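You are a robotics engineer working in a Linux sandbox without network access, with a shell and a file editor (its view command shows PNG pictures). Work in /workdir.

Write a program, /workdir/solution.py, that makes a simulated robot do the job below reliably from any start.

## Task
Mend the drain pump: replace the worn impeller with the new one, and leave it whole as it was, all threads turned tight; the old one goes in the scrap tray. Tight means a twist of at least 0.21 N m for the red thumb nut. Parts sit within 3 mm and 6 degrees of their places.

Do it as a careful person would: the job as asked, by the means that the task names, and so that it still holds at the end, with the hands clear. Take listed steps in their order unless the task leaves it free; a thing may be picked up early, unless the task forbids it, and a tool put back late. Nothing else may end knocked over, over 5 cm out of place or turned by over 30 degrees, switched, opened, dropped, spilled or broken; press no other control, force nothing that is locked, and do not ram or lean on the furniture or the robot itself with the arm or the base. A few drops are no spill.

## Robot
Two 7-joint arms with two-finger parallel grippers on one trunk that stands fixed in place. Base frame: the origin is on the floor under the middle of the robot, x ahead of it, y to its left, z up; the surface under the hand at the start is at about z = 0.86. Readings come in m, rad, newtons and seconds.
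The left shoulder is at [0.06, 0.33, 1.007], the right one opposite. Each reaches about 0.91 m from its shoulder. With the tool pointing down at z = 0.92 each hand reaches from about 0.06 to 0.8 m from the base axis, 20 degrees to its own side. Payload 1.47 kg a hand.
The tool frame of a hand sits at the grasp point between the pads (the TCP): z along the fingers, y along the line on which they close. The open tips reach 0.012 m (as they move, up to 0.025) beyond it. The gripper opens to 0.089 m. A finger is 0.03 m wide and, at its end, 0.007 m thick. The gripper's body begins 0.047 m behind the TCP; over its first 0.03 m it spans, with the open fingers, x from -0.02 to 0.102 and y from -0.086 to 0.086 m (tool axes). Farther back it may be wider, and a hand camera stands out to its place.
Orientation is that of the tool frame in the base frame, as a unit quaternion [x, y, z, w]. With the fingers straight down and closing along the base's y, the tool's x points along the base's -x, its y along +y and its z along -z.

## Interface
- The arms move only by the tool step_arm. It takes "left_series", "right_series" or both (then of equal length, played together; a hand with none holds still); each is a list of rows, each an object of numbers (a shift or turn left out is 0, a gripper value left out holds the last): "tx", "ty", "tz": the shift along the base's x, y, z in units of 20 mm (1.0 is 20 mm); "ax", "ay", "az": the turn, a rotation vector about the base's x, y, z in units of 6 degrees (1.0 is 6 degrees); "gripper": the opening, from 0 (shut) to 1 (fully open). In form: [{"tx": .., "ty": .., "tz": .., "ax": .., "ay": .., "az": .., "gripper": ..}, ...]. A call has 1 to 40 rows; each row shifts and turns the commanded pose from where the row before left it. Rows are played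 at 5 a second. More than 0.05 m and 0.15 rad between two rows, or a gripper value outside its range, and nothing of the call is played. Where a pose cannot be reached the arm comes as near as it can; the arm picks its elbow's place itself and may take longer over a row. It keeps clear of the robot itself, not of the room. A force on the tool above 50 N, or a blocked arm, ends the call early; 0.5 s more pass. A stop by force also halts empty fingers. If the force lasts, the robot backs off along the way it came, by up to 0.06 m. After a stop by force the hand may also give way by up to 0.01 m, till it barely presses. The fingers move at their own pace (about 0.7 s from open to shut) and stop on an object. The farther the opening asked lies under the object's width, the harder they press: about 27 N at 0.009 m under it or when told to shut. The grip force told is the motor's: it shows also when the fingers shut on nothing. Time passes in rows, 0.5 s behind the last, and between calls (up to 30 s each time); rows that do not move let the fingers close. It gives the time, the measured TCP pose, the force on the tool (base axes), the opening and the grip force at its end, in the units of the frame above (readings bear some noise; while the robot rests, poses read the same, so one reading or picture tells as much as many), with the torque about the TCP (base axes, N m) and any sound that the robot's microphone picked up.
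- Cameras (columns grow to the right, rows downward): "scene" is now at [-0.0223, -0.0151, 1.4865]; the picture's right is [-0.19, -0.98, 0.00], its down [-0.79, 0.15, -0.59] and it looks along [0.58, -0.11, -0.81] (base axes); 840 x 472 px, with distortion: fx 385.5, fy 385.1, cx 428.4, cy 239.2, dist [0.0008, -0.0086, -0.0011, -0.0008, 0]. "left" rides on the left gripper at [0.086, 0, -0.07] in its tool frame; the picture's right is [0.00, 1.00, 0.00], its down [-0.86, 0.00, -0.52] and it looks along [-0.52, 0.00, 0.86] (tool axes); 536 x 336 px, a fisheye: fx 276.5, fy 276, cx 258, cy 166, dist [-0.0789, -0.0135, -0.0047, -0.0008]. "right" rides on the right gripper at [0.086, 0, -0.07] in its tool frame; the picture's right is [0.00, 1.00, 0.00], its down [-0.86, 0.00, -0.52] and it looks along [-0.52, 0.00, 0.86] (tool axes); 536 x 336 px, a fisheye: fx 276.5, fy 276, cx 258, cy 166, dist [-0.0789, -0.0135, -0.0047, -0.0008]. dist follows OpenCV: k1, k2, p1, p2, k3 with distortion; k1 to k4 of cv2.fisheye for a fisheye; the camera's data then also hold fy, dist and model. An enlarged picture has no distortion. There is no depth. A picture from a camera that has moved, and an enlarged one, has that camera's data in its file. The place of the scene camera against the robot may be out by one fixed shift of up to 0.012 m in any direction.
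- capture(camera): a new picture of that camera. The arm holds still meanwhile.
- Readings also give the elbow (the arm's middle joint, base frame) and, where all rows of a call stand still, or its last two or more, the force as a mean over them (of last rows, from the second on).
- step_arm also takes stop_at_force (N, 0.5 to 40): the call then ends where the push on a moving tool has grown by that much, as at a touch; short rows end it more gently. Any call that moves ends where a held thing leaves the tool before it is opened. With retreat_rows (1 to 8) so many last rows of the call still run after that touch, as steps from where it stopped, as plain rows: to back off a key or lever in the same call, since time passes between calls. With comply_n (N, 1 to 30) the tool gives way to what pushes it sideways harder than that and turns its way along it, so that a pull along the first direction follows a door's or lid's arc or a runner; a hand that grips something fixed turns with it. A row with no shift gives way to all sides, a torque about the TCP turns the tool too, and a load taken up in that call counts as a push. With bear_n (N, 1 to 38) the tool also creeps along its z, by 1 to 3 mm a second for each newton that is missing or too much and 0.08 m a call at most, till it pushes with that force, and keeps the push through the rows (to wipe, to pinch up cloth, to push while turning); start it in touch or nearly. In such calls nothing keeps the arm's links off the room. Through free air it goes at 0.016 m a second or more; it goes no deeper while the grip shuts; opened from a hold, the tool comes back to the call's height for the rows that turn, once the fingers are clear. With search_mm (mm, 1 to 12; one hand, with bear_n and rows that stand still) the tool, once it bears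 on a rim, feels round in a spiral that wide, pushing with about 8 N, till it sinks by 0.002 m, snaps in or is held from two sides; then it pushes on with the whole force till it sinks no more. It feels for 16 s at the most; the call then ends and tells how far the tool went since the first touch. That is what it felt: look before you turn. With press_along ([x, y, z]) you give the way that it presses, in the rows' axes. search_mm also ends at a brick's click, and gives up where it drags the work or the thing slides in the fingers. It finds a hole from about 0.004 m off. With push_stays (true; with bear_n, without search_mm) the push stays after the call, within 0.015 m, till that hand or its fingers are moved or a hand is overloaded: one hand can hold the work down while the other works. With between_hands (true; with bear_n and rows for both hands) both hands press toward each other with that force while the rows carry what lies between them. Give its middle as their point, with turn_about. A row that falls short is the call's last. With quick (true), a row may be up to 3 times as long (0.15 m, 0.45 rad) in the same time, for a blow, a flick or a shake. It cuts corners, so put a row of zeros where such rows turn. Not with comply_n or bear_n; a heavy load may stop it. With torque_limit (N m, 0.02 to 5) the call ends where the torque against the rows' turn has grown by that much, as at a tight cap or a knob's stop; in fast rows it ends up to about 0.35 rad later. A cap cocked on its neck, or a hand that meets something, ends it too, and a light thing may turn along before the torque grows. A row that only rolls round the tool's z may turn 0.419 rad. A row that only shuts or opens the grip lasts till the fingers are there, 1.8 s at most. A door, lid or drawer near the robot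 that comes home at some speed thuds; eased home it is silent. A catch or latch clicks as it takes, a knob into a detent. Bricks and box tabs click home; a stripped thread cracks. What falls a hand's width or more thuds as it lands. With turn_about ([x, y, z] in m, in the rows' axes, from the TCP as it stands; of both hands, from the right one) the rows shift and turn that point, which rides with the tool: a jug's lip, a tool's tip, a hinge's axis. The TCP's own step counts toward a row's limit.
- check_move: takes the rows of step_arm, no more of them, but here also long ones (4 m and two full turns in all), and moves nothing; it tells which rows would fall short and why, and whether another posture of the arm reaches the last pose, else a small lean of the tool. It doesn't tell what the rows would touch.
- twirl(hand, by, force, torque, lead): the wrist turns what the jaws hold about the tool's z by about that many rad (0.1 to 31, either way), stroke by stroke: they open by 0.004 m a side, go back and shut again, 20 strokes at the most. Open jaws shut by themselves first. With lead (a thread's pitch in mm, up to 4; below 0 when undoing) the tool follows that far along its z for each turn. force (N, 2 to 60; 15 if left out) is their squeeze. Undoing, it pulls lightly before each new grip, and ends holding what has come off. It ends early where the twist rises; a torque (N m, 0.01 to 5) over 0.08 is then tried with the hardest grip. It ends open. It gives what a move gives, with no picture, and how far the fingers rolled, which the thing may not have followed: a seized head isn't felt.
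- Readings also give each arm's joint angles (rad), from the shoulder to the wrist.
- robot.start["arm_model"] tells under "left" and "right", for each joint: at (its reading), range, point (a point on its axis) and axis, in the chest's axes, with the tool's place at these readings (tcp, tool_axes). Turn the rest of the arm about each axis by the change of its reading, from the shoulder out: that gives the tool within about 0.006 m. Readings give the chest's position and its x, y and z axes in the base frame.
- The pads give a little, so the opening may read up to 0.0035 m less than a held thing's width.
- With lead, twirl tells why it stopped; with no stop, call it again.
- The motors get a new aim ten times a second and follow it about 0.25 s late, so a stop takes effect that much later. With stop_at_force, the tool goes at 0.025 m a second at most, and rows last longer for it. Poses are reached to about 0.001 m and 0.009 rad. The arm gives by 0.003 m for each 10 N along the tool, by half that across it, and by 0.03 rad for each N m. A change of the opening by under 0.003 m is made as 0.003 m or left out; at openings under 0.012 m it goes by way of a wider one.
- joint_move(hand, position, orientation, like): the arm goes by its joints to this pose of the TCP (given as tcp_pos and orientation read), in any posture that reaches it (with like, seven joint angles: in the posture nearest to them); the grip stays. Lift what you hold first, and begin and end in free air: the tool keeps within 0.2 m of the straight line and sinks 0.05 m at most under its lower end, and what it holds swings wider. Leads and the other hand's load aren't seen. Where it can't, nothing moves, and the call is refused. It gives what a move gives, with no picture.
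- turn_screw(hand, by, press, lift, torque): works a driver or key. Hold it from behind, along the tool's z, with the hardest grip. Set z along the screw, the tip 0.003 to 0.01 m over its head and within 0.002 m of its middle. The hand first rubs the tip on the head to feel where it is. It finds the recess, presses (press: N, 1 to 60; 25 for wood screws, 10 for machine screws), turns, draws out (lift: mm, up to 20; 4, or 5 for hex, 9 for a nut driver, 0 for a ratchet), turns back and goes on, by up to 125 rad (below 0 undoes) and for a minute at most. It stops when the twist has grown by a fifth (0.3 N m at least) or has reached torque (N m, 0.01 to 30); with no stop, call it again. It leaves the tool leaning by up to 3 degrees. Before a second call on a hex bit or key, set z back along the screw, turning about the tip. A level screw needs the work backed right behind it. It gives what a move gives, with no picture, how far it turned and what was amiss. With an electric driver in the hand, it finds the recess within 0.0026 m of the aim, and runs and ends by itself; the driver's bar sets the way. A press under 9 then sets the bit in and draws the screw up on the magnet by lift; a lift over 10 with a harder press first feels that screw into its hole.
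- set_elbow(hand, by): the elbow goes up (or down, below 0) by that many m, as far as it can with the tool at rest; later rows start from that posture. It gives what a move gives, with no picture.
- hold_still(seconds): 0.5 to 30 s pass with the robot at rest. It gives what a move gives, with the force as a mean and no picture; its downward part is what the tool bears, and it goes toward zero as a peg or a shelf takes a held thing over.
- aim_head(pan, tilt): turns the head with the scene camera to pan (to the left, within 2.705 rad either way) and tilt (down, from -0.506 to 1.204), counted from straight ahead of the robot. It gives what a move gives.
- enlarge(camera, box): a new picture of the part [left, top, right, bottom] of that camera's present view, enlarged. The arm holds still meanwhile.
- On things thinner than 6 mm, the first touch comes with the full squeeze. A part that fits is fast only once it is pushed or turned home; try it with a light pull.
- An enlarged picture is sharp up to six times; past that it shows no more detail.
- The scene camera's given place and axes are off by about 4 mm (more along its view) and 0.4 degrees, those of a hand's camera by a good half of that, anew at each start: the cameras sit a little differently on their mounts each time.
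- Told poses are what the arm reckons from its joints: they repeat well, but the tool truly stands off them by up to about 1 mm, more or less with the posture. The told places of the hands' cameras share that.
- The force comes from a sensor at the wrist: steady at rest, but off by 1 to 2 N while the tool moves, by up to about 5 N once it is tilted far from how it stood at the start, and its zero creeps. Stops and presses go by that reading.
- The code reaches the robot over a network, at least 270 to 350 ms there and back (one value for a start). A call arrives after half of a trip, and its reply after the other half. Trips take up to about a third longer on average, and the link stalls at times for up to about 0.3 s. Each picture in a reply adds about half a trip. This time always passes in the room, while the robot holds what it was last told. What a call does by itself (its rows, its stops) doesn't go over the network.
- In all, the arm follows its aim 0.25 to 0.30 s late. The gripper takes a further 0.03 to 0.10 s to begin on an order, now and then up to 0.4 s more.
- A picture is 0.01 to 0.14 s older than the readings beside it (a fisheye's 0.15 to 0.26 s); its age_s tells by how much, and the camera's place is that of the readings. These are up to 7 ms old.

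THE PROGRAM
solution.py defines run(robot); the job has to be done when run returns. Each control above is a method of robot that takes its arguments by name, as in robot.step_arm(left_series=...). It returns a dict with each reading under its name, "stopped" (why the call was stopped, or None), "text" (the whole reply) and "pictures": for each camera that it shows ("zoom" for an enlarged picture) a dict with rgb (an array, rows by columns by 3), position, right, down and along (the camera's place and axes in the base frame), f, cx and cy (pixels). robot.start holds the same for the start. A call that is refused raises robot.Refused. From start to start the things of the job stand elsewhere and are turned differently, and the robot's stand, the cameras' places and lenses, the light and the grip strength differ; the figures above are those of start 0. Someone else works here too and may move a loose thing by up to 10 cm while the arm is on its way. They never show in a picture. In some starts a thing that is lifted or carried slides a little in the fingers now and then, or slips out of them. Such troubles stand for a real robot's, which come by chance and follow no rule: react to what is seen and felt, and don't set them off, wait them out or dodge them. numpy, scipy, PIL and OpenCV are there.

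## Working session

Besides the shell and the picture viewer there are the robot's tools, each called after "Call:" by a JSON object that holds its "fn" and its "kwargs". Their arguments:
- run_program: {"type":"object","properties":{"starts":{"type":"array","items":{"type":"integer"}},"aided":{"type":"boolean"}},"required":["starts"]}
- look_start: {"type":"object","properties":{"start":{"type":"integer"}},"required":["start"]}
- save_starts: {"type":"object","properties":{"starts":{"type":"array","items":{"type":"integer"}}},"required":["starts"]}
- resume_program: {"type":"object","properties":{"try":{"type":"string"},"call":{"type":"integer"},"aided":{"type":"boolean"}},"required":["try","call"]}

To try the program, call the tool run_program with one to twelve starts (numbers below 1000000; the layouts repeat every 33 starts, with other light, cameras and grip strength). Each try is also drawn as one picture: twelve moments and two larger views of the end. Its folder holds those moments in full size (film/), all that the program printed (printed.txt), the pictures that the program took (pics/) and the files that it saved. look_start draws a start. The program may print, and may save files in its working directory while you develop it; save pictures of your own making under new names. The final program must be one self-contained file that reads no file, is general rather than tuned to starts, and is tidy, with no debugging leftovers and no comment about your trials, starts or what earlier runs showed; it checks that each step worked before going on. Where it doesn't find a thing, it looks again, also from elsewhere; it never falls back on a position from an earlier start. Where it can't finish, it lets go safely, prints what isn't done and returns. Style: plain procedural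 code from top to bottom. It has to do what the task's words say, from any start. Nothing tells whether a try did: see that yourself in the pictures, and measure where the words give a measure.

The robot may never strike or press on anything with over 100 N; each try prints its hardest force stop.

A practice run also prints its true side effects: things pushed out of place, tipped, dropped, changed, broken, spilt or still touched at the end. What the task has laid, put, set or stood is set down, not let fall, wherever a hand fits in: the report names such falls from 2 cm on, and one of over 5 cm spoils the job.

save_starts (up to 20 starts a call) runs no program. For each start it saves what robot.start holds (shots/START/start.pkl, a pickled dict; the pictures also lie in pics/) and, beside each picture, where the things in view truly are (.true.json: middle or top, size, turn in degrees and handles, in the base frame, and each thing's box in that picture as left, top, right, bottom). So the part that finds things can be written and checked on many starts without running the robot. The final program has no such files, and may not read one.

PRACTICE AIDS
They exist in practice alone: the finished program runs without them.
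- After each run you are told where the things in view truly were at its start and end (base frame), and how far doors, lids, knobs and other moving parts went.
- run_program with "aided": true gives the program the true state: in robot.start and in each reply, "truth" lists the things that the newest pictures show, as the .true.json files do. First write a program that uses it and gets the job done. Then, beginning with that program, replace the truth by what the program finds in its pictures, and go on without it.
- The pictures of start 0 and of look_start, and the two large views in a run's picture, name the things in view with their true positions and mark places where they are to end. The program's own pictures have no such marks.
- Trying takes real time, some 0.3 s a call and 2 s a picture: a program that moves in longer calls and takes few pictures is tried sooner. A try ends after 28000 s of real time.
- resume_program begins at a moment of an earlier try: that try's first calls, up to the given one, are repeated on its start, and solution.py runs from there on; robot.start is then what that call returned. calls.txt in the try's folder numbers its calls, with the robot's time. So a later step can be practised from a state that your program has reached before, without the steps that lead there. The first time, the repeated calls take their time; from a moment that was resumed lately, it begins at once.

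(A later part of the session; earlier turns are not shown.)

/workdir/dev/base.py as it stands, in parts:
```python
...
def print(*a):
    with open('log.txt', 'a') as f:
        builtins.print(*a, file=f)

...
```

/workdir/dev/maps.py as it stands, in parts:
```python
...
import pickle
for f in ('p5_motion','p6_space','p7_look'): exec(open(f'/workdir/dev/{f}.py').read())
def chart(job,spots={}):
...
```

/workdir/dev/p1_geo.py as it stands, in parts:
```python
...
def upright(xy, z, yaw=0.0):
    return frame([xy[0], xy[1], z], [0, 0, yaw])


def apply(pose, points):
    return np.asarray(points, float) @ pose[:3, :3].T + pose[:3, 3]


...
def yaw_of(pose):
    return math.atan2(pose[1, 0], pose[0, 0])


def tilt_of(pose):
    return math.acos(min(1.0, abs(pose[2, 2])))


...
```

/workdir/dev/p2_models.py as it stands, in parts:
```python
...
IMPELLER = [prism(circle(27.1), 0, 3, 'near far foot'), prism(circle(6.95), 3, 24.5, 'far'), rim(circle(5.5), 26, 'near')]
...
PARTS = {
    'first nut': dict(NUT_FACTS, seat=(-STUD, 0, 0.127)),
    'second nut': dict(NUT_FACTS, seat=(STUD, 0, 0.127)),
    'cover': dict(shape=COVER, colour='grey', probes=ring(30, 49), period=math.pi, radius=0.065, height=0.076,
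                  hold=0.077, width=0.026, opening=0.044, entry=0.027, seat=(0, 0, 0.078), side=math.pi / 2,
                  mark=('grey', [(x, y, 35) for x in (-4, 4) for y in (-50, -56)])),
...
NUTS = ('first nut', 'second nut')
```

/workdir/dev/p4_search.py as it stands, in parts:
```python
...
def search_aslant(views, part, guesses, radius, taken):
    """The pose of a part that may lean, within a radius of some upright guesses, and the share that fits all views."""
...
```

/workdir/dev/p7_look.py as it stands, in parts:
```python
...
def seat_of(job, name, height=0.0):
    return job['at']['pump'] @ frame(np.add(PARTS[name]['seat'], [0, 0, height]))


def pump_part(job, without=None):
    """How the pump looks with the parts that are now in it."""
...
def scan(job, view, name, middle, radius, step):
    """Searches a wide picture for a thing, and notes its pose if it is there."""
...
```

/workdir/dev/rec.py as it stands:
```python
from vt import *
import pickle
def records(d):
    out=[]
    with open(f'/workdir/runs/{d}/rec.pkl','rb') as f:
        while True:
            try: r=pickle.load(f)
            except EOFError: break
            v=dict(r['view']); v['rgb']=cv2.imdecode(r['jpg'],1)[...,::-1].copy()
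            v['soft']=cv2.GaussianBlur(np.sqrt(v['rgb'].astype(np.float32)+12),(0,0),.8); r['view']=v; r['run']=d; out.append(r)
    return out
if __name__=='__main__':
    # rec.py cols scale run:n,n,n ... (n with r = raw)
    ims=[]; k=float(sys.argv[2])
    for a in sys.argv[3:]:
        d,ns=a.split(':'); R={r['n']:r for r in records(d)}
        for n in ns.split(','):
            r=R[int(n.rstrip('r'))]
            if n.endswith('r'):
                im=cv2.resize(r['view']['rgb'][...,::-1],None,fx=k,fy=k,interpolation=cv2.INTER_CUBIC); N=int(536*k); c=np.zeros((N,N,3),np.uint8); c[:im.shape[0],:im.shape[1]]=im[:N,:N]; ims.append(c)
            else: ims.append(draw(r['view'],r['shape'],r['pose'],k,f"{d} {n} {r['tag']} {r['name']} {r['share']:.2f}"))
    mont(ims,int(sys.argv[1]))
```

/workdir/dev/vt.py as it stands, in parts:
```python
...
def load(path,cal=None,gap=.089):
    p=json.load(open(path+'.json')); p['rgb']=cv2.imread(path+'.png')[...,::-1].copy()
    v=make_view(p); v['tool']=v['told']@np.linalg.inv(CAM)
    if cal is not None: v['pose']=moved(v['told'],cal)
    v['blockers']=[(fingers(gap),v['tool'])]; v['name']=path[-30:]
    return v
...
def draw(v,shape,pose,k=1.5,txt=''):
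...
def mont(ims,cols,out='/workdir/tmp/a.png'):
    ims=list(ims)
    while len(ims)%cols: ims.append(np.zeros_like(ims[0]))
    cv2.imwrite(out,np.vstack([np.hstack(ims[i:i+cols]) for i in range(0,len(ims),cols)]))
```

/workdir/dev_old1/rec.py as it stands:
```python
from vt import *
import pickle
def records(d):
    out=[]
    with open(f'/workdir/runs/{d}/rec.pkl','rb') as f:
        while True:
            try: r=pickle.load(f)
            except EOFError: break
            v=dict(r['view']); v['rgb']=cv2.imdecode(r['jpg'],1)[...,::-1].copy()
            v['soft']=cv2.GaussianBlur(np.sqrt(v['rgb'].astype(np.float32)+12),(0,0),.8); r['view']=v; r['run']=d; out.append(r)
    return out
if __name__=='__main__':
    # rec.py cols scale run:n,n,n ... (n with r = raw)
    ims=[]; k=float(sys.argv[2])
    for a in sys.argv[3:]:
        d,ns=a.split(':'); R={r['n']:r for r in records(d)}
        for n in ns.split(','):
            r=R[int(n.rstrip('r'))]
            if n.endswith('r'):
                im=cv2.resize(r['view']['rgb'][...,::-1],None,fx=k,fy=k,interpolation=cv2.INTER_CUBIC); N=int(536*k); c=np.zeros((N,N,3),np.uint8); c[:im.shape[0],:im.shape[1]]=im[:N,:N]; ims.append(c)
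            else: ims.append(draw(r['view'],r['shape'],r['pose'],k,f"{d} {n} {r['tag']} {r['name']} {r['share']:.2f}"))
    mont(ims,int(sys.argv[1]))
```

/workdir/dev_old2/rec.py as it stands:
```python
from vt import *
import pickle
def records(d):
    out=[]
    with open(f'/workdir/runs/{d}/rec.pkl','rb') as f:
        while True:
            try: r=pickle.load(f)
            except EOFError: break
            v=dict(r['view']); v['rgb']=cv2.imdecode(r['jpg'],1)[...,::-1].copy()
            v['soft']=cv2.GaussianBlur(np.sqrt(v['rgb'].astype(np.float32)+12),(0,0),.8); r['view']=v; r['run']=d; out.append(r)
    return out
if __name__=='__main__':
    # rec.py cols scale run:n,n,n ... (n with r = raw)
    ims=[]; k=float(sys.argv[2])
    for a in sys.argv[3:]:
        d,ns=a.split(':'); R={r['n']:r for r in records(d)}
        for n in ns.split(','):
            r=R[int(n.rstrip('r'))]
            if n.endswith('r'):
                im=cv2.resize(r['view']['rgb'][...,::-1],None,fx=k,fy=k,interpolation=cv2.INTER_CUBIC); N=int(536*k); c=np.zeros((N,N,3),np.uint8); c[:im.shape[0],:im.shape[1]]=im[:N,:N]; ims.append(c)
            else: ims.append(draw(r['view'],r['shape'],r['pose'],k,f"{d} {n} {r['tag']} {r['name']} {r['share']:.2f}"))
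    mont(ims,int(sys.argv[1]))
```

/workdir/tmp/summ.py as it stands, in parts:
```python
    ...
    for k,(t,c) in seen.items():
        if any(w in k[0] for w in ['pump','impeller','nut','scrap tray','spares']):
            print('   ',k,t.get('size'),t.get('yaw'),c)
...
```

```bash
cd /workdir && cat dev/p8_job.py
```

```text
# ---------------------------------------------------------------- taking and placing

def grasp_pose(job, hand, name):
    """Where the tool takes hold of a part, in the pump or outside it."""
    part = PARTS[name]
    at = seat_of(job, name, job['fitted'][name]) if name in job['fitted'] else job['at'][name]
    pads = apply(at, [0, 0, part['hold'] - 0.018])
    xy, z = pads[:2], pads[2] + 0.018 + 0.02 * max(0.0, tilt_of(at) - 0.03)
    if tilt_of(at) > 0.1:
        prefer = bearing(hand, xy) + wrap(math.atan2(at[1, 2], at[0, 2]) - bearing(hand, xy), math.pi)
    elif name in job['fitted'] or name == 'cover':
        prefer = yaw_of(at) + part['side']
    else:
        prefer = yaw_of(at) + job['sides'].get(name, bearing(hand, xy) - yaw_of(at))
    return pointing_down(xy, z, choose_yaw(job, hand, xy, z, part['opening'], prefer))


def reach_down(job, hand, pose, opening):
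    """Lowers open fingers round a part, feeling the last of the way."""
    travel(job, hand, lifted(pose, 0.024), opening=opening)
    if move(job, hand, pose, stride=0.005, stop_at_force=6):
        if tool_pose(job, hand)[2, 3] > pose[2, 3] + 0.0025:
            raise RuntimeError('the fingers met something on their way down')
        pose = lifted(pose, 0.002)
    settle(job, hand, pose)


def close_on(job, hand, name, at):
    play(job, hand, [fingers_to(PARTS[name]['width'] - 0.011), row()])
    if not holds(job, hand, name):
        raise RuntimeError(f'the fingers missed the {name}')
    job['held'] = dict(hand=hand, name=name, grip=np.linalg.inv(tool_pose(job, hand)) @ at)
    job['at'][name] = at
    job['sides'][name] = yaw_of(tool_pose(job, hand)) - yaw_of(at)


def release(job, hand, name):
    play(job, hand, [fingers_to(PARTS[name]['opening']), row()])
    job['held'] = None
    go(job, hand, lifted(job['aim'][hand], 0.03), stride=0.015)


def pick_up(job, hand, name):
    """Takes a loose part, unless it is in a hand already."""
    if job['held']:
        return
    opening = PARTS[name]['opening']
    find(job, hand, name, lambda: over(grasp_pose(job, hand, name), TRAVEL), opening)
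    find(job, hand, name, lambda: lifted(grasp_pose(job, hand, name), 0.045), opening)
    reach_down(job, hand, grasp_pose(job, hand, name), opening)
    close_on(job, hand, name, job['at'][name])
    go(job, hand, lifted(job['aim'][hand], 0.02), stride=0.01)


def placing_pose(job, foot, yaw):
    """The tool's pose, at about this yaw, that stands the held part on the frame foot as upright as it can."""
    grip = job['held']['grip']
    pose = turned_to(foot, yaw_of(pointing_down([0, 0], 0, yaw) @ grip)) @ np.linalg.inv(grip)
    excess = np.cross(pose[:3, 2], [0, 0, -1]) * (1 - LEAN / max(tilt_of(pose), LEAN))
    return frame(foot[:3, 3], excess) @ frame(-foot[:3, 3]) @ pose


def setting_pose(job, xy, floor):
    """A pose of the tool with room for standing the held part at xy."""
    hand, part = job['held']['hand'], PARTS[job['held']['name']]
    return pointing_down(xy, floor + part['hold'], choose_yaw(job, hand, xy, floor + part['hold'], part['opening'], bearing(hand, xy)))


def set_down(job, xy, floor):
    """Stands the held part on the worktop or in the tray."""
    hand, name = job['held']['hand'], job['held']['name']
    pose = setting_pose(job, xy, floor)
    travel(job, hand, lifted(pose, 0.04))
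    measure_hold(job)
    pose = placing_pose(job, upright(xy, floor), yaw_of(pose))
    touched = (move(job, hand, lifted(pose, 0.006), stride=0.005, stop_at_force=4)
               or move(job, hand, lifted(pose, -0.008), stride=0.001, stop_at_force=3))
    check_hold(job)
    at = held_at(job)
    log('set down', name, np.round(at[:3, 3], 4))  #D
    if not touched or at[2, 3] > floor + 0.008 + PARTS[name]['radius'] * tilt_of(at):
        job['bare'] = np.minimum(job['bare'], distances_from(cells_within(xy, 0.01)))
        raise RuntimeError(f'the {name} does not come to stand there')
    job['at'][name] = upright(at[:2, 3], floor, yaw_of(at))
    release(job, hand, name)


def put_aside(job):
    """Stands the held part on a bare spot of the worktop."""
    hand, name = job['held']['hand'], job['held']['name']
    for _ in range(3):
        xy = choose_spot(job, name)
        travel(job, hand, over(setting_pose(job, xy, TABLE), carry_height(name)))
        if is_bare(job, hand, xy, footprint(name)):
            return set_down(job, xy, TABLE)
    raise RuntimeError(f'there is no bare place for the {name}')


def take_out(job, name):
    """Lifts the cover, the strainer or an impeller out of the pump."""
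    inspect(job, name)
    pose = grasp_pose(job, 'right', name)
    go(job, 'right', over(pose, TRAVEL - 0.015))
    reach_down(job, 'right', pose, PARTS[name]['opening'])
    close_on(job, 'right', name, seat_of(job, name, job['fitted'][name]))
    draw_out(job, 'right', name)


def draw_out(job, hand, name):
    """Lifts the held part clear of the pump, unless the pump comes along with it."""
    pose = job['aim'][hand]
    stopped = move(job, hand, lifted(pose, PARTS[name]['entry'] + 0.004), stride=0.003, stop_at_force=7)
    check_hold(job)
    if stopped:
        move(job, hand, pose, stride=0.002, stop_at_force=5)
        release(job, hand, name)
        raise RuntimeError(f'the {name} does not come out')
    job['fitted'].pop(name, None)
    go(job, hand, over(pose, max(carry_height(name), job['aim'][hand][2, 3])), stride=0.015)


def seating_pose(job, name):
    """The tool's pose that puts the held part on its seat."""
    part, seat = PARTS[name], seat_of(job, name)
    xy, z = seat[:2, 3], seat[2, 3] + part['hold']
    side = yaw_of(pointing_down(xy, z, 0) @ job['held']['grip'])
    if name in NUTS:
        yaw = np.mean(free_arc(job, name))
    elif name == 'cover':
        yaw = yaw_of(seat) - side
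    else:
        yaws = yaw_of(seat) - side + np.arange(0, 2 * math.pi, part['period'] or 2 * math.pi)
        prefer = min(yaws, key=lambda option: abs(wrap(option - yaw_of(seat) - part['side'])))
        yaw = choose_yaw(job, 'right', xy, z, part['opening'], prefer, part['period'])
    return placing_pose(job, seat, yaw)


def rub_in(job, push):
    """Circles the held part under a push, so that a lip that has caught drops in."""
    path = [min(0.0016, 0.0003 * k) * heading(k * math.pi / 4) for k in range(19)] + [np.zeros(2)]
    play(job, 'right', [row([*(b - a), 0]) for a, b in zip(path, path[1:])], bear_n=push)


def lower_into_pump(job, name, rest):
    """Lowers the held part until it rests at that height over its seat; if it catches, it feels its way or is aimed anew."""
    hand, part = 'right', PARTS[name]
    for attempt in range(5):
        find(job, hand, 'pump', lambda: over(seating_pose(job, name), carry_height(name), back=0.03))
        measure_hold(job)
        if tilt_of(job['held']['grip']) > LEAN:
            put_aside(job)
            raise RuntimeError(f'the {name} has turned in the fingers')
        pose = seating_pose(job, name)
        above, goal = lifted(pose, part['entry'] + 0.003), pose[2, 3] + rest + SEATED + 0.0004 * attempt
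        touched = move(job, hand, lifted(pose, carry_height(name) - pose[2, 3]), above, stride=0.005, stop_at_force=5)
        check_hold(job)
        if not touched:
            settle(job, hand, above, 0.0004)
            touched = move(job, hand, lifted(job['aim'][hand], rest - part['entry'] - 0.009), stride=0.002, stop_at_force=4)
            check_hold(job)
        log('lowered', name, attempt, round((tool_pose(job, hand)[2, 3] - pose[2, 3]) * 1000, 1))  #D
        if touched and goal < tool_pose(job, hand)[2, 3] < above[2, 3]:
            play(job, hand, [row()] * 3, bear_n=8 if name in NUTS else 11, search_mm=4)
            check_hold(job)
            log('searched', name, attempt, round((tool_pose(job, hand)[2, 3] - pose[2, 3]) * 1000, 1))  #D
        if touched and name not in NUTS and tool_pose(job, hand)[2, 3] < pose[2, 3] + 0.012:
            rub_in(job, 8 + 2 * attempt)
            check_hold(job)
            log('rubbed', name, attempt, round((tool_pose(job, hand)[2, 3] - pose[2, 3]) * 1000, 1))  #D
        if touched and tool_pose(job, hand)[2, 3] < goal:
            return
        go(job, hand, lifted(job['aim'][hand], max(0.005, above[2, 3] - job['aim'][hand][2, 3])), stride=0.005)
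    raise RuntimeError(f'the {name} does not go into its place')


def put_in(job, name):
    """Seats the new impeller, the strainer or the cover in the pump."""
    if job['fitted'].get(name, 0) > SEATED:
        take_out(job, name)
    if name not in job['fitted']:
        pick_up(job, 'right', name)
        lower_into_pump(job, name, 0.0)
        job['fitted'][name] = 0.0
        release(job, 'right', name)
    height = inspect(job, name)
    if height is None or height > SEATED:
        job['fitted'][name] = height or 2 * SEATED
        raise RuntimeError(f'the {name} does not sit in its place')


# ---------------------------------------------------------------- the thumb nuts

def roll_rows(angle, pace, lead=0.0):
    """Rows that roll a hand about the vertical and rise by a lead for each turn."""
    count = max(1, math.ceil(abs(angle) / pace))
    return [row([0, 0, lead * angle / count / (2 * math.pi)], [0, 0, angle / count])] * count


def nut_pose(job, name, yaw):
    """The tool round a nut on its stud, with the fingertips clear of the cover."""
    seat = seat_of(job, name, max(job['fitted'][name], 0.0015))
    return pointing_down(seat[:2, 3], seat[2, 3] + PARTS[name]['hold'], yaw)


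def reach_nut(job, name, end):
    """Brings the open fingers round a nut at one end of their free arc, and returns that arc."""
    inspect(job, name)
    arc = free_arc(job, name)
    go(job, 'right', over(nut_pose(job, name, arc[end]), TRAVEL - 0.015))
    reach_down(job, 'right', nut_pose(job, name, arc[end]), PARTS[name]['opening'])
    return arc


def take_new_hold(job, name, arc, end):
    """Opens the fingers round a nut and rolls them to one end of the arc; if they were off its axis, after a new look."""
    if np.linalg.norm(force(job, 'right')[:2]) > 5.5:
        release(job, 'right', name)
        return reach_nut(job, name, end)
    aim, pose = job['aim']['right'], nut_pose(job, name, arc[end])
    straight = nut_pose(job, name, yaw_of(aim))
    play(job, 'right', [fingers_to(PARTS[name]['opening'])] + rows_between('right', aim, straight, 0.01)
         + roll_rows(twist('right', pose) - twist('right', straight), 0.41))
    allow_for_sag(job, 'right')
    settle(job, 'right', pose, 0.0008)
    return arc


def stroke(job, name, rows, **options):
    """Grips a nut as hard as the fingers can, plays the rows and counts the turn. Returns whether they were stopped."""
    start = twist('right', tool_pose(job, 'right'))
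    stopped = play(job, 'right', [fingers_to(PARTS[name]['width'] - 0.016), row()] + rows, **options)
    if not holds(job, 'right', name):
        raise RuntimeError(f'the fingers missed the {name}')
    turns = (twist('right', tool_pose(job, 'right')) - start) / (2 * math.pi)
    job['fitted'][name] = min(max(job['fitted'][name] + PITCH * turns, 0.0), THREAD)
    return stopped


def comes_free(job):
    """Whether the gripped nut follows two light pulls."""
    start = tool_pose(job, 'right')[2, 3]
    for _ in range(2):
        if force(job, 'right')[2] < -2.2:
            return False
        play(job, 'right', [row([0, 0, 0.0012]), row()])
    return force(job, 'right')[2] > -2.2 and tool_pose(job, 'right')[2, 3] > start + 0.001


def unscrew(job, name):
    """Turns a nut off its stud and lifts it away."""
    arc = reach_nut(job, name, 0)
    for _ in range(math.ceil(11 * 2 * math.pi / (arc[1] - arc[0]))):
        stroke(job, name, roll_rows(arc[1] - arc[0], 0.41, PITCH))
        if job['fitted'][name] > THREAD - 0.1 * PITCH and comes_free(job):
            pose = tool_pose(job, 'right')
            close_on(job, 'right', name, upright(pose[:2, 3], pose[2, 3] - PARTS[name]['hold']))
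            return draw_out(job, 'right', name)
        arc = take_new_hold(job, name, arc, 0)
    raise RuntimeError(f'the {name} does not come off')


def screw_on(job, name):
    """Puts a nut on its stud and turns it down till it touches the cover."""
    if name in job['fitted']:
        arc = reach_nut(job, name, 1)
    else:
        pick_up(job, 'right', name)
        lower_into_pump(job, name, THREAD)
        job['fitted'][name], job['held'] = THREAD, None
        arc = take_new_hold(job, name, free_arc(job, name), 1)
    for _ in range(math.ceil(9 * 2 * math.pi / (arc[1] - arc[0]))):
        if job['fitted'][name] > 1.1 * PITCH:
            stroke(job, name, roll_rows(arc[0] - arc[1], 0.41, PITCH))
        elif stroke(job, name, roll_rows(arc[0] - arc[1], 0.1), torque_limit=0.08):
            break
        arc = take_new_hold(job, name, arc, 1)
    release(job, 'right', name)
    height = inspect(job, name)
    if height is None or height > SEATED:
        raise RuntimeError(f'the {name} has not gone down its stud')


def wring(job, name):
    """Turns a nut in short steps till it bears well over the twist asked. Returns the most that it bore."""
    arc, borne = reach_nut(job, name, 1), 0.0
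    for _ in range(8):
        zero = job['now']['right_ft_torque'][2]
        stroke(job, name, [])
        for _ in range(round(min(1.6, arc[1] - arc[0]) / 0.11)):
            play(job, 'right', roll_rows(-0.11, 0.04))
            borne = max(borne, job['now']['right_ft_torque'][2] - zero)
            if borne > 1.6 * TIGHT:
                break
        log('wring', name, round(borne, 2))  #D
        if borne > 1.25 * TIGHT:
            break
        arc = take_new_hold(job, name, arc, 1)
    release(job, 'right', name)
    return borne


def tighten(job):
    """Tightens the nuts in turn, twice over, as each changes the load on the other."""
    for _ in range(2):
        twists = {name: wring(job, name) for name in reversed(NUTS)}
    for name in NUTS:
        height = inspect(job, name)
        if twists[name] < TIGHT or height is None or height > SEATED:
            raise RuntimeError(f'the {name} is not tight on the cover')
    print('The nuts bear', ' and '.join(f'{twists[name]:.2f}' for name in NUTS), 'N m.')


# ---------------------------------------------------------------- the job

def prepare(job):
    """Clears the head's view, finds the things and measures the right hand's camera."""
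    for hand, sense in (('left', -1), ('right', 1)):
        rise = max(0.0, HIGH + 0.02 - job['aim'][hand][2, 3])
        inward = sense * math.copysign(0.14, job['now'][hand + '_joint angles'][6])
        play(job, hand, [row([0, 0, rise / 3], [0, 0, inward])] * 3)
        stand_aside(job, hand)
    view = survey(job)
    seen_at = job['at']['pump']
    calibrate(job)
    shift = (job['at']['pump'] - seen_at)[:3, 3] * [1, 1, 0]
    if np.linalg.norm(shift) > 0.03:
        raise RuntimeError('the pump has been moved')
    job['scene shift'] = job['scene shift'] + shift
    for name in ('tray', 'new impeller'):
        job['at'][name] = frame(shift) @ job['at'][name]
    map_worktop(job, dict(view, pose=frame(shift) @ view['pose']))
    look_behind_pump(job)


def remove(job, name):
    """Takes a part out of the pump and stands it on the worktop."""
    if name not in job['fitted']:
        pick_up(job, 'right', name)
    elif name in NUTS:
        unscrew(job, name)
    else:
        take_out(job, name)
    put_aside(job)


def hand_over(job, name, hand):
    """Gets an impeller into this hand: by way of the worktop, if only the other one has it or reaches it."""
    if not job['held'] and not reaches(hand, job['at'][name][:2, 3], TRAVEL + 0.01):
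        pick_up(job, 'left' if hand == 'right' else 'right', name)
    if job['held'] and job['held']['hand'] != hand:
        put_aside(job)
    pick_up(job, hand, name)


def scrap_worn(job):
    """Takes the worn impeller out and stands it in the tray."""
    name, hand = 'worn impeller', hand_for(job, 'tray')

    def viewpoint():
        return over(job['at']['tray'], TRAVEL, bearing(hand, job['at']['tray'][:2, 3]), 0.03)

    if name in job['fitted']:
        take_out(job, name)
    hand_over(job, name, hand)
    find(job, hand, 'tray', viewpoint)
    set_down(job, job['at']['tray'][:2, 3], TABLE + 0.004)
    find(job, hand, 'tray', viewpoint)
    find(job, hand, name, viewpoint)
    if np.linalg.norm((job['at'][name] - job['at']['tray'])[:2, 3]) > 0.02:
        raise RuntimeError(f'the {name} is not in the tray')


def fit_new(job):
    name = 'new impeller'
    if name not in job['fitted']:
        hand_over(job, name, 'right')
    put_in(job, name)


def recover(job, name):
    """Finds a part that slipped out of the fingers, on the pump or beside it, and takes it again."""
    part, middle, pump = PARTS[name], job['at'][name][:2, 3], job['at']['pump'][:2, 3]
    heights = seat_of(job, name)[2, 3] + np.arange(0.003, part['entry'] + 0.012, 0.008)
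    hand = 'right'
    if np.linalg.norm(middle - pump) > 0.13 or not find_fallen(job, hand, name, pump, 0.07 if name in NUTS else 0.03, heights):
        hand = hand_for(job, name)
        if not find_fallen(job, hand, name, middle, 0.1, [TABLE + 0.004]):
            hunt(job, hand, name)
            return job['lost'].discard(name)
    pose = grasp_pose(job, hand, name)
    go(job, hand, over(pose, max(TRAVEL, pose[2, 3] + 0.04)))
    reach_down(job, hand, pose, part['opening'])
    close_on(job, hand, name, job['at'][name])
    job['lost'].discard(name)
    draw_out(job, hand, name)


def back_off(job):
    """After a hitch: lifts the working hand straight up, opened unless it carries a part."""
    hand = job['working']
    if hand:
        job['aim'][hand] = tool_pose(job, hand)
        if not job['held']:
            play(job, hand, [fingers_to(0.04), row()])
        move(job, hand, lifted(job['aim'][hand], max(0.0, TRAVEL - job['aim'][hand][2, 3])), stride=0.015, stop_at_force=12)


def attempt(job, title, step, *arguments):
    """Runs a step, and after a hitch runs it again from the state that it left. Returns whether it got done."""
    for _ in range(5):
        try:
            for name in list(job['lost']):
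                recover(job, name)
            step(job, *arguments)
            return True
        except (RuntimeError, job['robot'].Refused) as trouble:
            print(f'{title}: {trouble}')
            debug_trouble(job, title, trouble)  #D
            back_off(job)
    return False


def withdraw(job):
    """Leaves the hands empty and clear of the work."""
    if job['held']:
        put_aside(job)
    if job['working']:
        stand_aside(job, job['working'])


def let_go(job):
    """Lowers what a hand still holds till it touches, and withdraws."""
    if job['held']:
        hand, name = job['held']['hand'], job['held']['name']
        move(job, hand, over(job['aim'][hand], TABLE + PARTS[name]['hold'] - 0.005), stride=0.005, stop_at_force=3)
        release(job, hand, name)
    withdraw(job)


def new_job(robot):
    job = dict(robot=robot, now=robot.start, head=robot.start['head pan, tilt'], aim={}, camera={}, at={}, sides={}, lost=set(),
               held=None, working=None, fitted=dict.fromkeys(('worn impeller', 'strainer', 'cover') + NUTS, 0.0))
    job['scene shift'] = np.zeros(3)
    for hand in SHOULDER:
        job['aim'][hand] = tool_pose(job, hand)
        lens = make_view(robot.start['pictures'][hand])
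        job['camera'][hand] = dict(lens=lens, mount=np.linalg.inv(job['aim'][hand]) @ lens['told'], error=np.zeros(6))
    return job


def run(robot):
    steps = [('find the things', prepare)]
    steps += [(f'take off the {name}', remove, name) for name in NUTS + ('cover', 'strainer')]
    steps += [('put the worn impeller in the tray', scrap_worn), ('fit the new impeller', fit_new)]
    steps += [(f'put back the {name}', put_in, name) for name in ('strainer', 'cover')]
    steps += [(f'screw on the {name}', screw_on, name) for name in NUTS] + [('tighten the nuts', tighten)]
    robot, job = debug_begin(robot)  #D
    if job is None:  #D
        job = new_job(robot)  #D
    #F job = new_job(robot)
    for number, step in enumerate(steps):
        if debug_step(job, number, step[0]): continue  #D
        if not attempt(job, *step):
            print('Not done:', '; '.join(title for title, *_ in steps[number:]))
            break
    job['lost'].clear()
    if not attempt(job, 'clear the hands', withdraw):
        attempt(job, 'let go', let_go)
    debug_end(job)  #D
```

```bash
cd /workdir && nproc && cat dev/vt.py && python dev/sm.py 027 && grep -n "scan" runs/027_start79/log.txt | head -20; tail -15 runs/027_start90/log.txt | cut -c1-220
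```

```text
2
import json,glob,sys
for f in ('p1_geo','p2_models','p3_fit','p4_search'): exec(open(f'/workdir/dev/{f}.py').read())
cal4=np.load('/workdir/tmp/cal4.npy')[:6]
CAM=np.eye(4); CAM[:3,3]=[.086,0,-.07]; a_=math.atan2(.516,.857); CAM[:3,:3]=np.array([[0,1,0],[-math.cos(a_),0,-math.sin(a_)],[-math.sin(a_),0,math.cos(a_)]]).T
def load(path,cal=None,gap=.089):
    p=json.load(open(path+'.json')); p['rgb']=cv2.imread(path+'.png')[...,::-1].copy()
    v=make_view(p); v['tool']=v['told']@np.linalg.inv(CAM)
    if cal is not None: v['pose']=moved(v['told'],cal)
    v['blockers']=[(fingers(gap),v['tool'])]; v['name']=path[-30:]
    return v
def pic(f,gap=.089):
    r,n=f.split('/'); return load(glob.glob(f'/workdir/runs/{r}_start*/pics/{n}_*.png')[0][:-4],cal4,gap)
def draw(v,shape,pose,k=1.5,txt=''):
    im=cv2.resize(v['rgb'][...,::-1],None,fx=k,fy=k,interpolation=cv2.INTER_CUBIC)
    e=find_edges(v,shape,pose,.0006)
    if e is not None:
        m=misfit(e,pose); uv=project(v,apply(pose,e['points']))
        for q,r,w in zip(uv,m,e['weight']):
            cv2.circle(im,tuple(int(x) for x in np.round(((q+.5)*k-.5)*16)),20,(0,200,0) if abs(r)<.45 and w>.2 else (255,0,255),-1,cv2.LINE_AA,4)
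    cv2.putText(im,txt,(3,16),0,.55,(255,255,0),2)
    n=int(536*k); c=np.zeros((n,n,3),np.uint8); c[:im.shape[0],:im.shape[1]]=im[:n,:n]; return c
def mont(ims,cols,out='/workdir/tmp/a.png'):
    ims=list(ims)
    while len(ims)%cols: ims.append(np.zeros_like(ims[0]))
    cv2.imwrite(out,np.vstack([np.hstack(ims[i:i+cols]) for i in range(0,len(ims),cols)]))
027_start67 |0 |1 m0.006 |2 m0.006 |3 m0.006 |4 m0.006 |5 m0.006 |6 m0.006 SLID<38> L15.4 L14.6 L14.1 L15.6 L12.6 L14.9 L15.4 
   !fit the new impeller the new impeller does not go into its place @lower_into_pump:1206
 SLID<111> SLID<115> SLID<118> SLID<122> SLID<126> L14.3 L14.1 L14.1 L14.3 L15.8 SLID<140> L15.5 L14.8 
   !fit the new impeller the new impeller does not go into its place @lower_into_pump:1206
 SLID<146> SLID<152> hold<164>0.4 SLID<165> SLID<169> SLID<176> hold<177>0.56 SLID<178> SLID<181> SLID<185> L14.7 L14.5 L12.8 L15.6 L12.2 L14.9 L15.4 
   !fit the new impeller the new impeller does not go into its place @lower_into_pump:1206
 SLID<207> SLID<211> SLID<218> SLID<222> SLID<225> SLID<235> SLID<245> L12.5 SLID<248> L14.1 L11.6 r13.1 L12.4 L12.1 L15.0 L14.2 
   !fit the new impeller the new impeller does not go into its place @lower_into_pump:1206
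 SLID<265> SLID<280> SLID<282> SLID<297> L11.7 r13.0 SLID<303> L11.8 r11.9 SLID<306> L11.5 r11.5 SLID<309> L13.0 L11.2 r11.2 SLID<314> L10.3 r10.5 SLID<317> L13.2 
   !fit the new impeller the new impeller does not go into its place @lower_into_pump:1206
 m0.003 
   !clear the hands the new impeller does not come to stand there @set_down:1123
 
   !clear the hands there is no free place for the new impeller @choose_spot:792
 
   !clear the hands there is no free place for the new impeller @choose_spot:792
 
   !clear the hands there is no free place for the new impeller @choose_spot:792
 
   !clear the hands there is no free place for the new impeller @choose_spot:792
 |end 3284.0 wall=5375
027_start69 |0 |1 |2 |3 |4 |5 |6 SLID<54> L15.4 L15.1 L13.0 L15.5 L13.2 L16.0 L15.3 
   !fit the new impeller the new impeller does not go into its place @lower_into_pump:1206
 L13.6 L12.9 L15.2 L16.3 L14.9 L13.0 L15.1 
   !fit the new impeller the new impeller does not go into its place @lower_into_pump:1206
 L14.8 L14.9 L14.7 L15.7 L13.7 L16.1 L15.0 
   !fit the new impeller the new impeller does not go into its place @lower_into_pump:1206
 L15.6 L14.9 L13.8 L16.2 L13.8 L15.4 L15.3 
   !fit the new impeller the new impeller does not go into its place @lower_into_pump:1206
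 L13.5 L15.2 L14.8 L15.6 L14.0 L16.1 L15.0 
   !fit the new impeller the new impeller does not go into its place @lower_into_pump:1206
 |end 2984.4 wall=5248
027_start71 |0 |1 m0.013 |2 m0.013 |3 m0.013 |4 m0.013 |5 SLID<29> |6 L14.5 L13.0 L13.1 L15.3 L13.7 L14.7 L15.5 
   !fit the new impeller the new impeller does not go into its place @lower_into_pump:1206
 L15.3 L15.0 L12.9 L15.5 L13.1 L14.3 L14.5 
   !fit the new impeller the new impeller does not go into its place @lower_into_pump:1206
 L14.3 L12.4 L13.0 L14.1 L14.5 L13.0 L14.5 
   !fit the new impeller the new impeller does not go into its place @lower_into_pump:1206
 SLID<187> SLID<221> L13.3 L12.7 L13.0 L13.5 L13.1 L12.3 L14.6 
   !fit the new impeller the new impeller does not go into its place @lower_into_pump:1206
 L13.0 L13.0 L12.7 L12.3 L12.8 L14.8 L14.9 
   !fit the new impeller the new impeller does not go into its place @lower_into_pump:1206
 |end 3081.1 wall=5625
027_start72 |0 |1 SLID<13> |2 |3 |4 |5 |6 
   !fit the new impeller the right hand did not get where it should @go:573
 
   !fit the new impeller the right hand did not get where it should @go:573
 
   !fit the new impeller the right hand did not get where it should @go:573
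 
   !fit the new impeller the right hand did not get where it should @go:573
 
   !fit the new impeller the right hand did not get where it should @go:573
 |end 411.3 wall=684
027_start73 |0 |1 m0.013 |2 h-1.6 |3 |4 |5 |6 L12.3 L12.4 L12.8 L14.7 L10.6 r-0.3 h1.4 |end 934.4 wall=1645
027_start74 |0 |1 |2 |3 |4 |5 |6 SLID<59> L13.7 L15.8 L15.1 L16.0 L13.0 L15.5 L15.9 
   !fit the new impeller the new impeller does not go into its place @lower_into_pump:1206
 L15.1 L13.8 L14.7 L15.7 L13.5 L14.9 L14.6 
   !fit the new impeller the new impeller does not go into its place @lower_into_pump:1206
 SLID<154> L15.5 L15.7 L15.3 L15.1 L13.5 L15.3 L15.6 
   !fit the new impeller the new impeller does not go into its place @lower_into_pump:1206
 L14.7 L15.8 L13.0 L15.8 L13.6 L15.3 L15.8 
   !fit the new impeller the new impeller does not go into its place @lower_into_pump:1206
 SLID<243> SLID<245> SLID<248> SLID<253> SLID<256> SLID<258> SLID<261> SLID<265> SLID<273> hold<275>0.34 SLID<276> L37.4 L37.2 L42.9 L36.7 SLID<291> L38.4 SLID<294> L36.7 L33.5 
   !fit the new impeller the new impeller does not go into its place @lower_into_pump:1206
 |end 3011.7 wall=5150
027_start78 |0 |1 |2 |3 |4 |5 glance<27>0.23 hold<31>0.51 SLID<32> 
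   !put the worn impeller in the tray the worn impeller does not come to stand there @set_down:1123
 SLID<35> |6 L14.5 L14.4 L13.3 L15.0 L13.1 L14.2 L14.9 
   !fit the new impeller the new impeller does not go into its place @lower_into_pump:1206
 SLID<125> L14.9 L14.9 L14.9 L15.3 L13.7 L14.9 L15.4 
   !fit the new impeller the new impeller does not go into its place @lower_into_pump:1206
 L15.8 L15.1 L15.0 L16.1 L13.9 L14.8 L15.5 
   !fit the new impeller the new impeller does not go into its place @lower_into_pump:1206
 L13.6 L13.2 L15.1 L15.3 L14.9 L16.1 L14.9 
   !fit the new impeller the new impeller does not go into its place @lower_into_pump:1206
 L13.6 L14.8 L12.8 L15.2 L13.3 L15.3 L15.0 
   !fit the new impeller the new impeller does not go into its place @lower_into_pump:1206
 |end 3001.1 wall=5254
027_start79 |0 |1 m0.006 |2 m0.006 |3 m0.003 |4 m0.003 |5 m0.003 
   !put the worn impeller in the tray the tray is out of reach @find:956
 
   !put the worn impeller in the tray the tray is out of reach @find:956
 
   !put the worn impeller in the tray the tray is out of reach @find:956
 
   !put the worn impeller in the tray the tray is out of reach @find:956
 
   !put the worn impeller in the tray the tray is out of reach @find:956
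 m0.003 |end 406.4 wall=681
027_start81 |0 |1 |2 |3 |4 SLID<22> |5 SLID<30> |6 SLID<36> SLID<53> SLID<60> L14.6 L15.9 L13.3 L16.3 L13.9 L14.6 L16.1 
   !fit the new impeller the new impeller does not go into its place @lower_into_pump:1206
 SLID<102> SLID<104> SLID<110> SLID<124> SLID<127> L15.4 L15.7 L18.5 SLID<140> L15.9 L14.8 L14.8 L15.8 
   !fit the new impeller the new impeller does not go into its place @lower_into_pump:1206
 SLID<153> SLID<156> SLID<158> hold<160>0.48 SLID<161> SLID<163> 
   !fit the new impeller the new impeller slipped out of the fingers @check_hold:555
 inspect<167>0.32 inspect<169>0.26 inspect<171>0.31 scan<172>0.47 scan<173>0.48 scan<174>0.47 scan<175>0.47 scan<176>0.52 
   !fit the new impeller there is no room for the gripper @choose_yaw:716
 
   !fit the new impeller there is no room for the gripper @choose_yaw:716
 |end 1722.0 wall=2845
027_start82 |0 |1 m0.009 |2 m0.009 |3 m0.009 |4 |5 m0.009 |6 L-0.3 r-0.5 |end 836.7 wall=1389
027_start85 |0 |1 m0.013 |2 m0.013 |3 m0.013 |4 m0.013 |5 m0.009 |6 m0.009 SLID<59> SLID<70> L15.4 L14.7 L14.4 L15.7 SLID<84> L13.5 L14.9 L15.4 
   !fit the new impeller the new impeller does not go into its place @lower_into_pump:1206
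 SLID<101> SLID<125> L15.3 L15.5 L14.7 L15.6 L13.8 L15.3 L15.5 
   !fit the new impeller the new impeller does not go into its place @lower_into_pump:1206
 SLID<153> SLID<172> SLID<181> L15.5 SLID<184> L16.7 SLID<187> L16.1 L16.1 L13.4 L14.9 L14.7 
   !fit the new impeller the new impeller does not go into its place @lower_into_pump:1206
 L16.0 L14.7 L15.2 L15.3 L13.6 L16.1 L14.4 
   !fit the new impeller the new impeller does not go into its place @lower_into_pump:1206
 L15.2 L15.9 L15.1 L15.8 L13.5 L15.9 L15.5 
   !fit the new impeller the new impeller does not go into its place @lower_into_pump:1206
 m0.009 |end 3099.8 wall=5381
027_start90 |0 |1 m0.009 |2 m0.009 |3 
   !take off the cover the cover slipped out of the fingers @check_hold:555
 glance<18>0.49 scan<19>0.34 scan<20>0.43 scan<21>0.34 scan<22>0.56 glance<23>0.48 scan<24>0.31 scan<25>0.41 scan<26>0.34 scan<27>0.42 scan<28>0.59 glance<29>0.49 scan<30>0.31 scan<31>0.41 scan<32>0.41 scan<33>0.52 glance<35>0.5 scan<36>0.34 scan<37>0.42 scan<38>0.35 scan<39>0.49 scan<40>0.59 scan<41>0.33 scan<42>0.31 scan<43>0.25 scan<44>0.33 scan<45>0.33 scan<46>0.46 
   !take off the cover the cover is not to be found @hunt:906
 glance<47>0.5 scan<48>0.4 scan<49>0.41 scan<50>0.33 scan<51>0.55 scan<52>0.58 glance<53>0.49 scan<54>0.35 scan<55>0.44 scan<56>0.35 scan<57>0.42 scan<58>0.59 glance<59>0.5 scan<60>0.34 scan<61>0.41 scan<62>0.33 scan<63>0.54 scan<64>0.61 glance<65>0.49 scan<66>0.33 scan<67>0.45 scan<68>0.36 scan<69>0.52 scan<70>0.59 scan<71>0.34 scan<72>0.3 scan<73>0.25 scan<74>0.31 scan<75>0.38 scan<76>0.5 
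   !take off the cover the cover is not to be found @hunt:906
 glance<77>0.5 scan<78>0.33 scan<79>0.4 scan<80>0.31 scan<81>0.53 scan<82>0.59 glance<83>0.51 scan<84>0.32 scan<85>0.4 scan<86>0.31 scan<87>0.52 scan<88>0.61 glance<89>0.48 scan<90>0.32 scan<91>0.44 scan<92>0.35 scan<93>0.53 glance<95>0.49 scan<96>0.38 scan<97>0.41 scan<98>0.31 scan<99>0.55 scan<100>0.57 scan<101>0.33 scan<102>0.32 scan<103>0.25 scan<104>0.33 scan<105>0.32 scan<106>0.52 
   !take off the cover the cover is not to be found @hunt:906
 glance<107>0.51 scan<108>0.38 scan<109>0.43 scan<110>0.34 scan<111>0.53 scan<112>0.52 scan<113>0.53 scan<114>0.28 scan<115>0.35 scan<116>0.24 scan<117>0.32 scan<118>0.37 scan<119>0.47 
   !take off the cover the cover is not to be found @hunt:906
 |end 1214.8 wall=1783
6:  <1> scan pump share=0.71 at=[468.2, -26.9, 861.7] yaw=-77.5 tilt=0.0 err=[9.2, 1.1, 1.7] dyaw=-0.5 truetilt=0
7:  <2> scan tray share=0.78 at=[785.2, 31.8, 856.8] yaw=-89.9 tilt=0.0 
8:  <3> scan new impeller share=0.85 at=[364.1, 156.3, 865.1] yaw=-21.1 tilt=0.0 err=[9.1, 2.3, 1.1] dyaw=3.9 truetilt=0
  [332] t=1168 r n=5 p=[433.1, -72.6, 1140.8] yaw=34.8 e=[0.1, 0.4, 0.8] F=[-0.5, 0.9, 0.6] T=[-0.11, -0.07, 0.02] g=43.6  
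  <114> scan cover share=0.28 at=[445.2, -206.8, 860.2] yaw=171.4 tilt=0.0 err=[-2.2, -145.4, -105.8] dyaw=-60.6 truetilt=0
  [334] t=1176 r n=14 p=[482.5, -70.9, 1139.8] yaw=149.0 e=[-1.0, 0.5, -0.2] F=[-0.1, 0.5, -0.1] T=[-0.08, -0.03, 0.01] g=43.6  
  <115> scan cover share=0.35 at=[415.8, -210.9, 859.0] yaw=173.4 tilt=0.0 err=[-32.0, -149.5, -107.0] dyaw=-58.6 truetilt=0
  [336] t=1186 r n=28 p=[451.8, -26.4, 1140.1] yaw=-79.8 e=[-0.7, 0.1, 0.1] F=[-0.2, 0.5, -0.1] T=[-0.06, -0.05, 0.01] g=43.6  
  <116> scan cover share=0.24 at=[454.5, -25.2, 857.6] yaw=-36.8 tilt=0.0 err=[-0.8, 17.4, -108.4] dyaw=-88.8 truetilt=0
  [338] t=1194 r n=21 p=[454.1, 24.4, 1140.3] yaw=91.9 e=[-1.0, 0.4, 0.3] F=[-0.4, 0.4, 0.1] T=[-0.05, -0.06, -0.01] g=43.6  
  <117> scan cover share=0.32 at=[440.7, -181.5, 858.9] yaw=-129.8 tilt=0.0 err=[-16.4, -123.8, -107.1] dyaw=-1.8 truetilt=0
  [340] t=1202 r n=14 p=[530.8, -86.3, 1139.8] yaw=-23.0 e=[-0.7, 0.6, -0.2] F=[-0.4, 0.5, -0.5] T=[-0.07, -0.05, 0.01] g=43.6  
  <118> scan cover share=0.37 at=[466.6, -81.8, 858.0] yaw=-90.1 tilt=0.0 err=[7.1, -30.8, -108.0] dyaw=37.9 truetilt=0
  [342] t=1212 r n=10 p=[270.9, -86.5, 1200.6] yaw=49.0 e=[0.9, 0.0, 0.6] F=[-0.1, 0.4, -0.1] T=[-0.05, -0.03, 0.0] g=43.6  
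  [343] t=1215 r n=11 p=[280.3, -520.2, 1249.1] yaw=-40.6 e=[0.3, -0.2, -0.9] F=[-0.1, 0.3, -0.3] T=[-0.05, -0.01, 0.0] g=43.6  
  <119> scan cover share=0.47 at=[842.9, 377.6, 861.4] yaw=-70.9 tilt=0.0 err=[384.0, 425.1, -104.6] dyaw=57.1 truetilt=0
!!!!! TROUBLE take off the cover the cover is not to be found ['recover:1422', 'hunt:906']
===== end calls=344 t=1214.8 wall=1783
```

```bash
cd /workdir/dev && cat > /workdir/tmp/t1.py <<'E'
import sys,time; sys.path.insert(0,'/workdir/dev')
from rec import *
for f in ('p5_motion','p6_space','p7_look'): exec(open(f'/workdir/dev/{f}.py').read().replace('#D',''))
def record(*a): print(a[1],a[2],round(a[-1],2),np.round(a[-2][:3,3],3), round(math.degrees(yaw_of(a[-2]))))
R=records('027_start79'); v=R[0]['view']
job=dict(at={},fitted=dict.fromkeys(('worn impeller','strainer','cover')+NUTS,0.0),held=None,lost=set())
for n in ('pump','tray','new impeller'):
    t=time.time(); scan(job,v,n,(0.5,0),0.42,0.004); print(time.time()-t)
print([(t['name'],np.round(t['centre'],3)) for t in R[0]['truth'] if t['name'] in('scrap tray','new impeller')])
for run,ns,name in (('027_start90',(18,19,20,21),'cover'),):
    R={r['n']:r for r in records(run)}
    for n in range(12,24):
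        r=R[n]; print(n,r['tag'],r['name'],r['view']['rgb'].shape,np.round(r['view']['pose'][:3,3],3),[ (t['name'],np.round(t['centre'],4),t.get('tilt'),t['yaw']) for t in r['truth'] if 'cover' in t['name']])
E
python /workdir/tmp/t1.py
```

```text
Traceback (most recent call last):
  File "/workdir/tmp/t1.py", line 8, in <module>
    t=time.time(); scan(job,v,n,(0.5,0),0.42,0.004); print(time.time()-t)
                   ~~~~^^^^^^^^^^^^^^^^^^^^^^^^^^^^
  File "<string>", line 91, in scan
  File "<string>", line 73, in search
  File "<string>", line 56, in shifts_round
NameError: name 'spare_reach' is not defined
```

```bash
cd /workdir/dev && sed -i "s/for f in ('p1_geo','p2_models','p3_fit','p4_search'): exec/for f in ('p1_geo','p2_models','p3_fit','p4_search','p5_motion','p6_space','p7_look','p8_job'): exec/" vt.py && cat >> vt.py <<'E'
def record(*a): print('  rec',a[1],a[2],round(a[-1],2),np.round(a[-2][:3,3],4), 'yaw',round(math.degrees(yaw_of(a[-2]))),'tilt',round(math.degrees(tilt_of(a[-2])),1))
def log(*a): print(*a)
E
sed -i '/^for f in/d;/^def record/d' /workdir/tmp/t1.py; python /workdir/tmp/t1.py
```

```text
  rec scan pump 0.69 [ 0.468  -0.0269  0.8618] yaw -78 tilt 0.0
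1.8103249073028564
  rec scan tray 0.72 [0.4855 0.21   0.8636] yaw 90 tilt 0.1
1.9468743801116943
  rec scan new impeller 0.84 [0.3642 0.1563 0.8649] yaw -21 tilt 0.0
2.09043025970459
[('new impeller', array([0.355, 0.154, 0.877]))]
12 hold first nut (536, 536, 3) [0.46  0.216 0.998] [('pump cover', array([ 0.45 , -0.05 ,  0.976]), 0, -124.0)]
13 glance pump (536, 536, 3) [ 0.491 -0.139  1.144] [('pump cover', array([ 0.45 , -0.05 ,  0.976]), 0, -124.0)]
14 inspect second nut (536, 536, 3) [ 0.491 -0.139  1.144] [('pump cover', array([ 0.45 , -0.05 ,  0.976]), 0, -124.0)]
15 hold second nut (536, 536, 3) [0.435 0.184 0.997] [('pump cover', array([ 0.449, -0.05 ,  0.976]), 0, -124.0)]
16 glance pump (536, 536, 3) [ 0.521 -0.095  1.144] [('pump cover', array([ 0.449, -0.05 ,  0.976]), 0, -124.0)]
17 inspect cover (536, 536, 3) [ 0.521 -0.095  1.144] [('pump cover', array([ 0.449, -0.05 ,  0.976]), 0, -124.0)]
18 glance pump (536, 536, 3) [ 0.52  -0.096  1.145] [('pump cover', array([ 0.449, -0.051,  1.004]), 0, -128.0)]
19 scan pump (536, 536, 3) [ 0.501 -0.024  1.21 ] [('pump cover', array([ 0.449, -0.051,  1.004]), 0, -128.0)]
20 scan pump (536, 536, 3) [ 0.411 -0.031  1.21 ] [('pump cover', array([ 0.449, -0.051,  1.004]), 0, -128.0)]
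21 scan pump (536, 536, 3) [ 0.47  -0.108  1.21 ] [('pump cover', array([ 0.449, -0.051,  1.004]), 0, -128.0)]
22 scan pump (536, 536, 3) [0.45  0.107 1.21 ] [('pump cover', array([ 0.449, -0.051,  1.004]), 0, -128.0)]
23 glance pump (536, 536, 3) [ 0.52  -0.096  1.146] [('pump cover', array([ 0.449, -0.051,  1.004]), 0, -128.0)]
```

```bash
cd /workdir/dev && python - <<'E'
import json,glob
for f in glob.glob('/workdir/shots/13/pics/*scene*.true.json'):
    d=json.load(open(f)); 
    for t in (d if isinstance(d,list) else d.get('things',d)): print(t['name'],t.get('centre'))
E
cat > /workdir/tmp/t2.py <<'E'
import sys,time; sys.path.insert(0,'/workdir/dev')
from rec import *
for run,ns,name in (('027_start90',(18,19,20),'cover'),('027_start81',(167,169,171),'new impeller')):
    R={r['n']:r for r in records(run)}
    st=pickle.load(open(sorted(glob.glob(f'/workdir/runs/{run}/state*.pkl'))[-1],'rb'))['job']
    st['fitted'].pop(name,None)
    views=[R[n]['view'] for n in ns]
    for v in views: v['blockers']=v['blockers'][:1]+[(pump_part(st)['shape'],st['at']['pump'])]
    part=PARTS[name]
    heights = seat_of(st, name)[2, 3] + np.arange(0.003, part['entry'] + 0.012, 0.008)
    if 'impeller' in name: part=dict(part,shape=IMPELLER,period=0)
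    turns = np.linspace(-0.3, 0.3, 7) if part['period'] else [0]
    guesses=[upright(st['at']['pump'][:2,3],z,yaw_of(st['at']['pump'])+t) for z in heights for t in turns]
    t=time.time(); pose,share=search_aslant(views,part,guesses,0.03,[])
    print(run,time.time()-t,share,np.round(apply(pose,[0,-0.0105*(name=='cover'),part['height']/2]),4),math.degrees(yaw_of(pose)),math.degrees(tilt_of(pose)),[ (t['name'],np.round(t['centre'],4),t.get('tilt'),t['yaw']) for t in R[ns[0]]['truth'] if name in t['name']])
    mont([draw(v,part['shape'],pose,1.0) for v in views],3,f'/workdir/tmp/{name[0]}.png')
E
python /workdir/tmp/t2.py
```

```text
drain pump motor [0.459, -0.028, 0.934]
new impeller [0.355, 0.154, 0.877]
pump cover [0.448, -0.03, 0.976]
red thumb nut [0.447, 0.024, 0.995]
red thumb nut [0.471, -0.08, 0.995]
drain scrap None
spares dish [0.355, 0.154, 0.866]
scrap tray [0.485, 0.21, 0.866]
pump leaflet [0.408, -0.39, 0.993]
button back [0.579, 0.129, 0.862]
button back [0.568, 0.084, 0.862]
027_start90 11.541770219802856 0.8868778280542986 [ 0.4488 -0.0514  1.0042] -127.98357670672263 0.16178064126862446 [('pump cover', array([ 0.449, -0.051,  1.004]), 0, -128.0)]
027_start81 1.776008129119873 0.8123393316195373 [ 0.5419 -0.0698  0.9551] -133.5717598340201 29.019362373617344 [('new impeller', array([ 0.541, -0.07 ,  0.954]), 29, -175.0)]
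```

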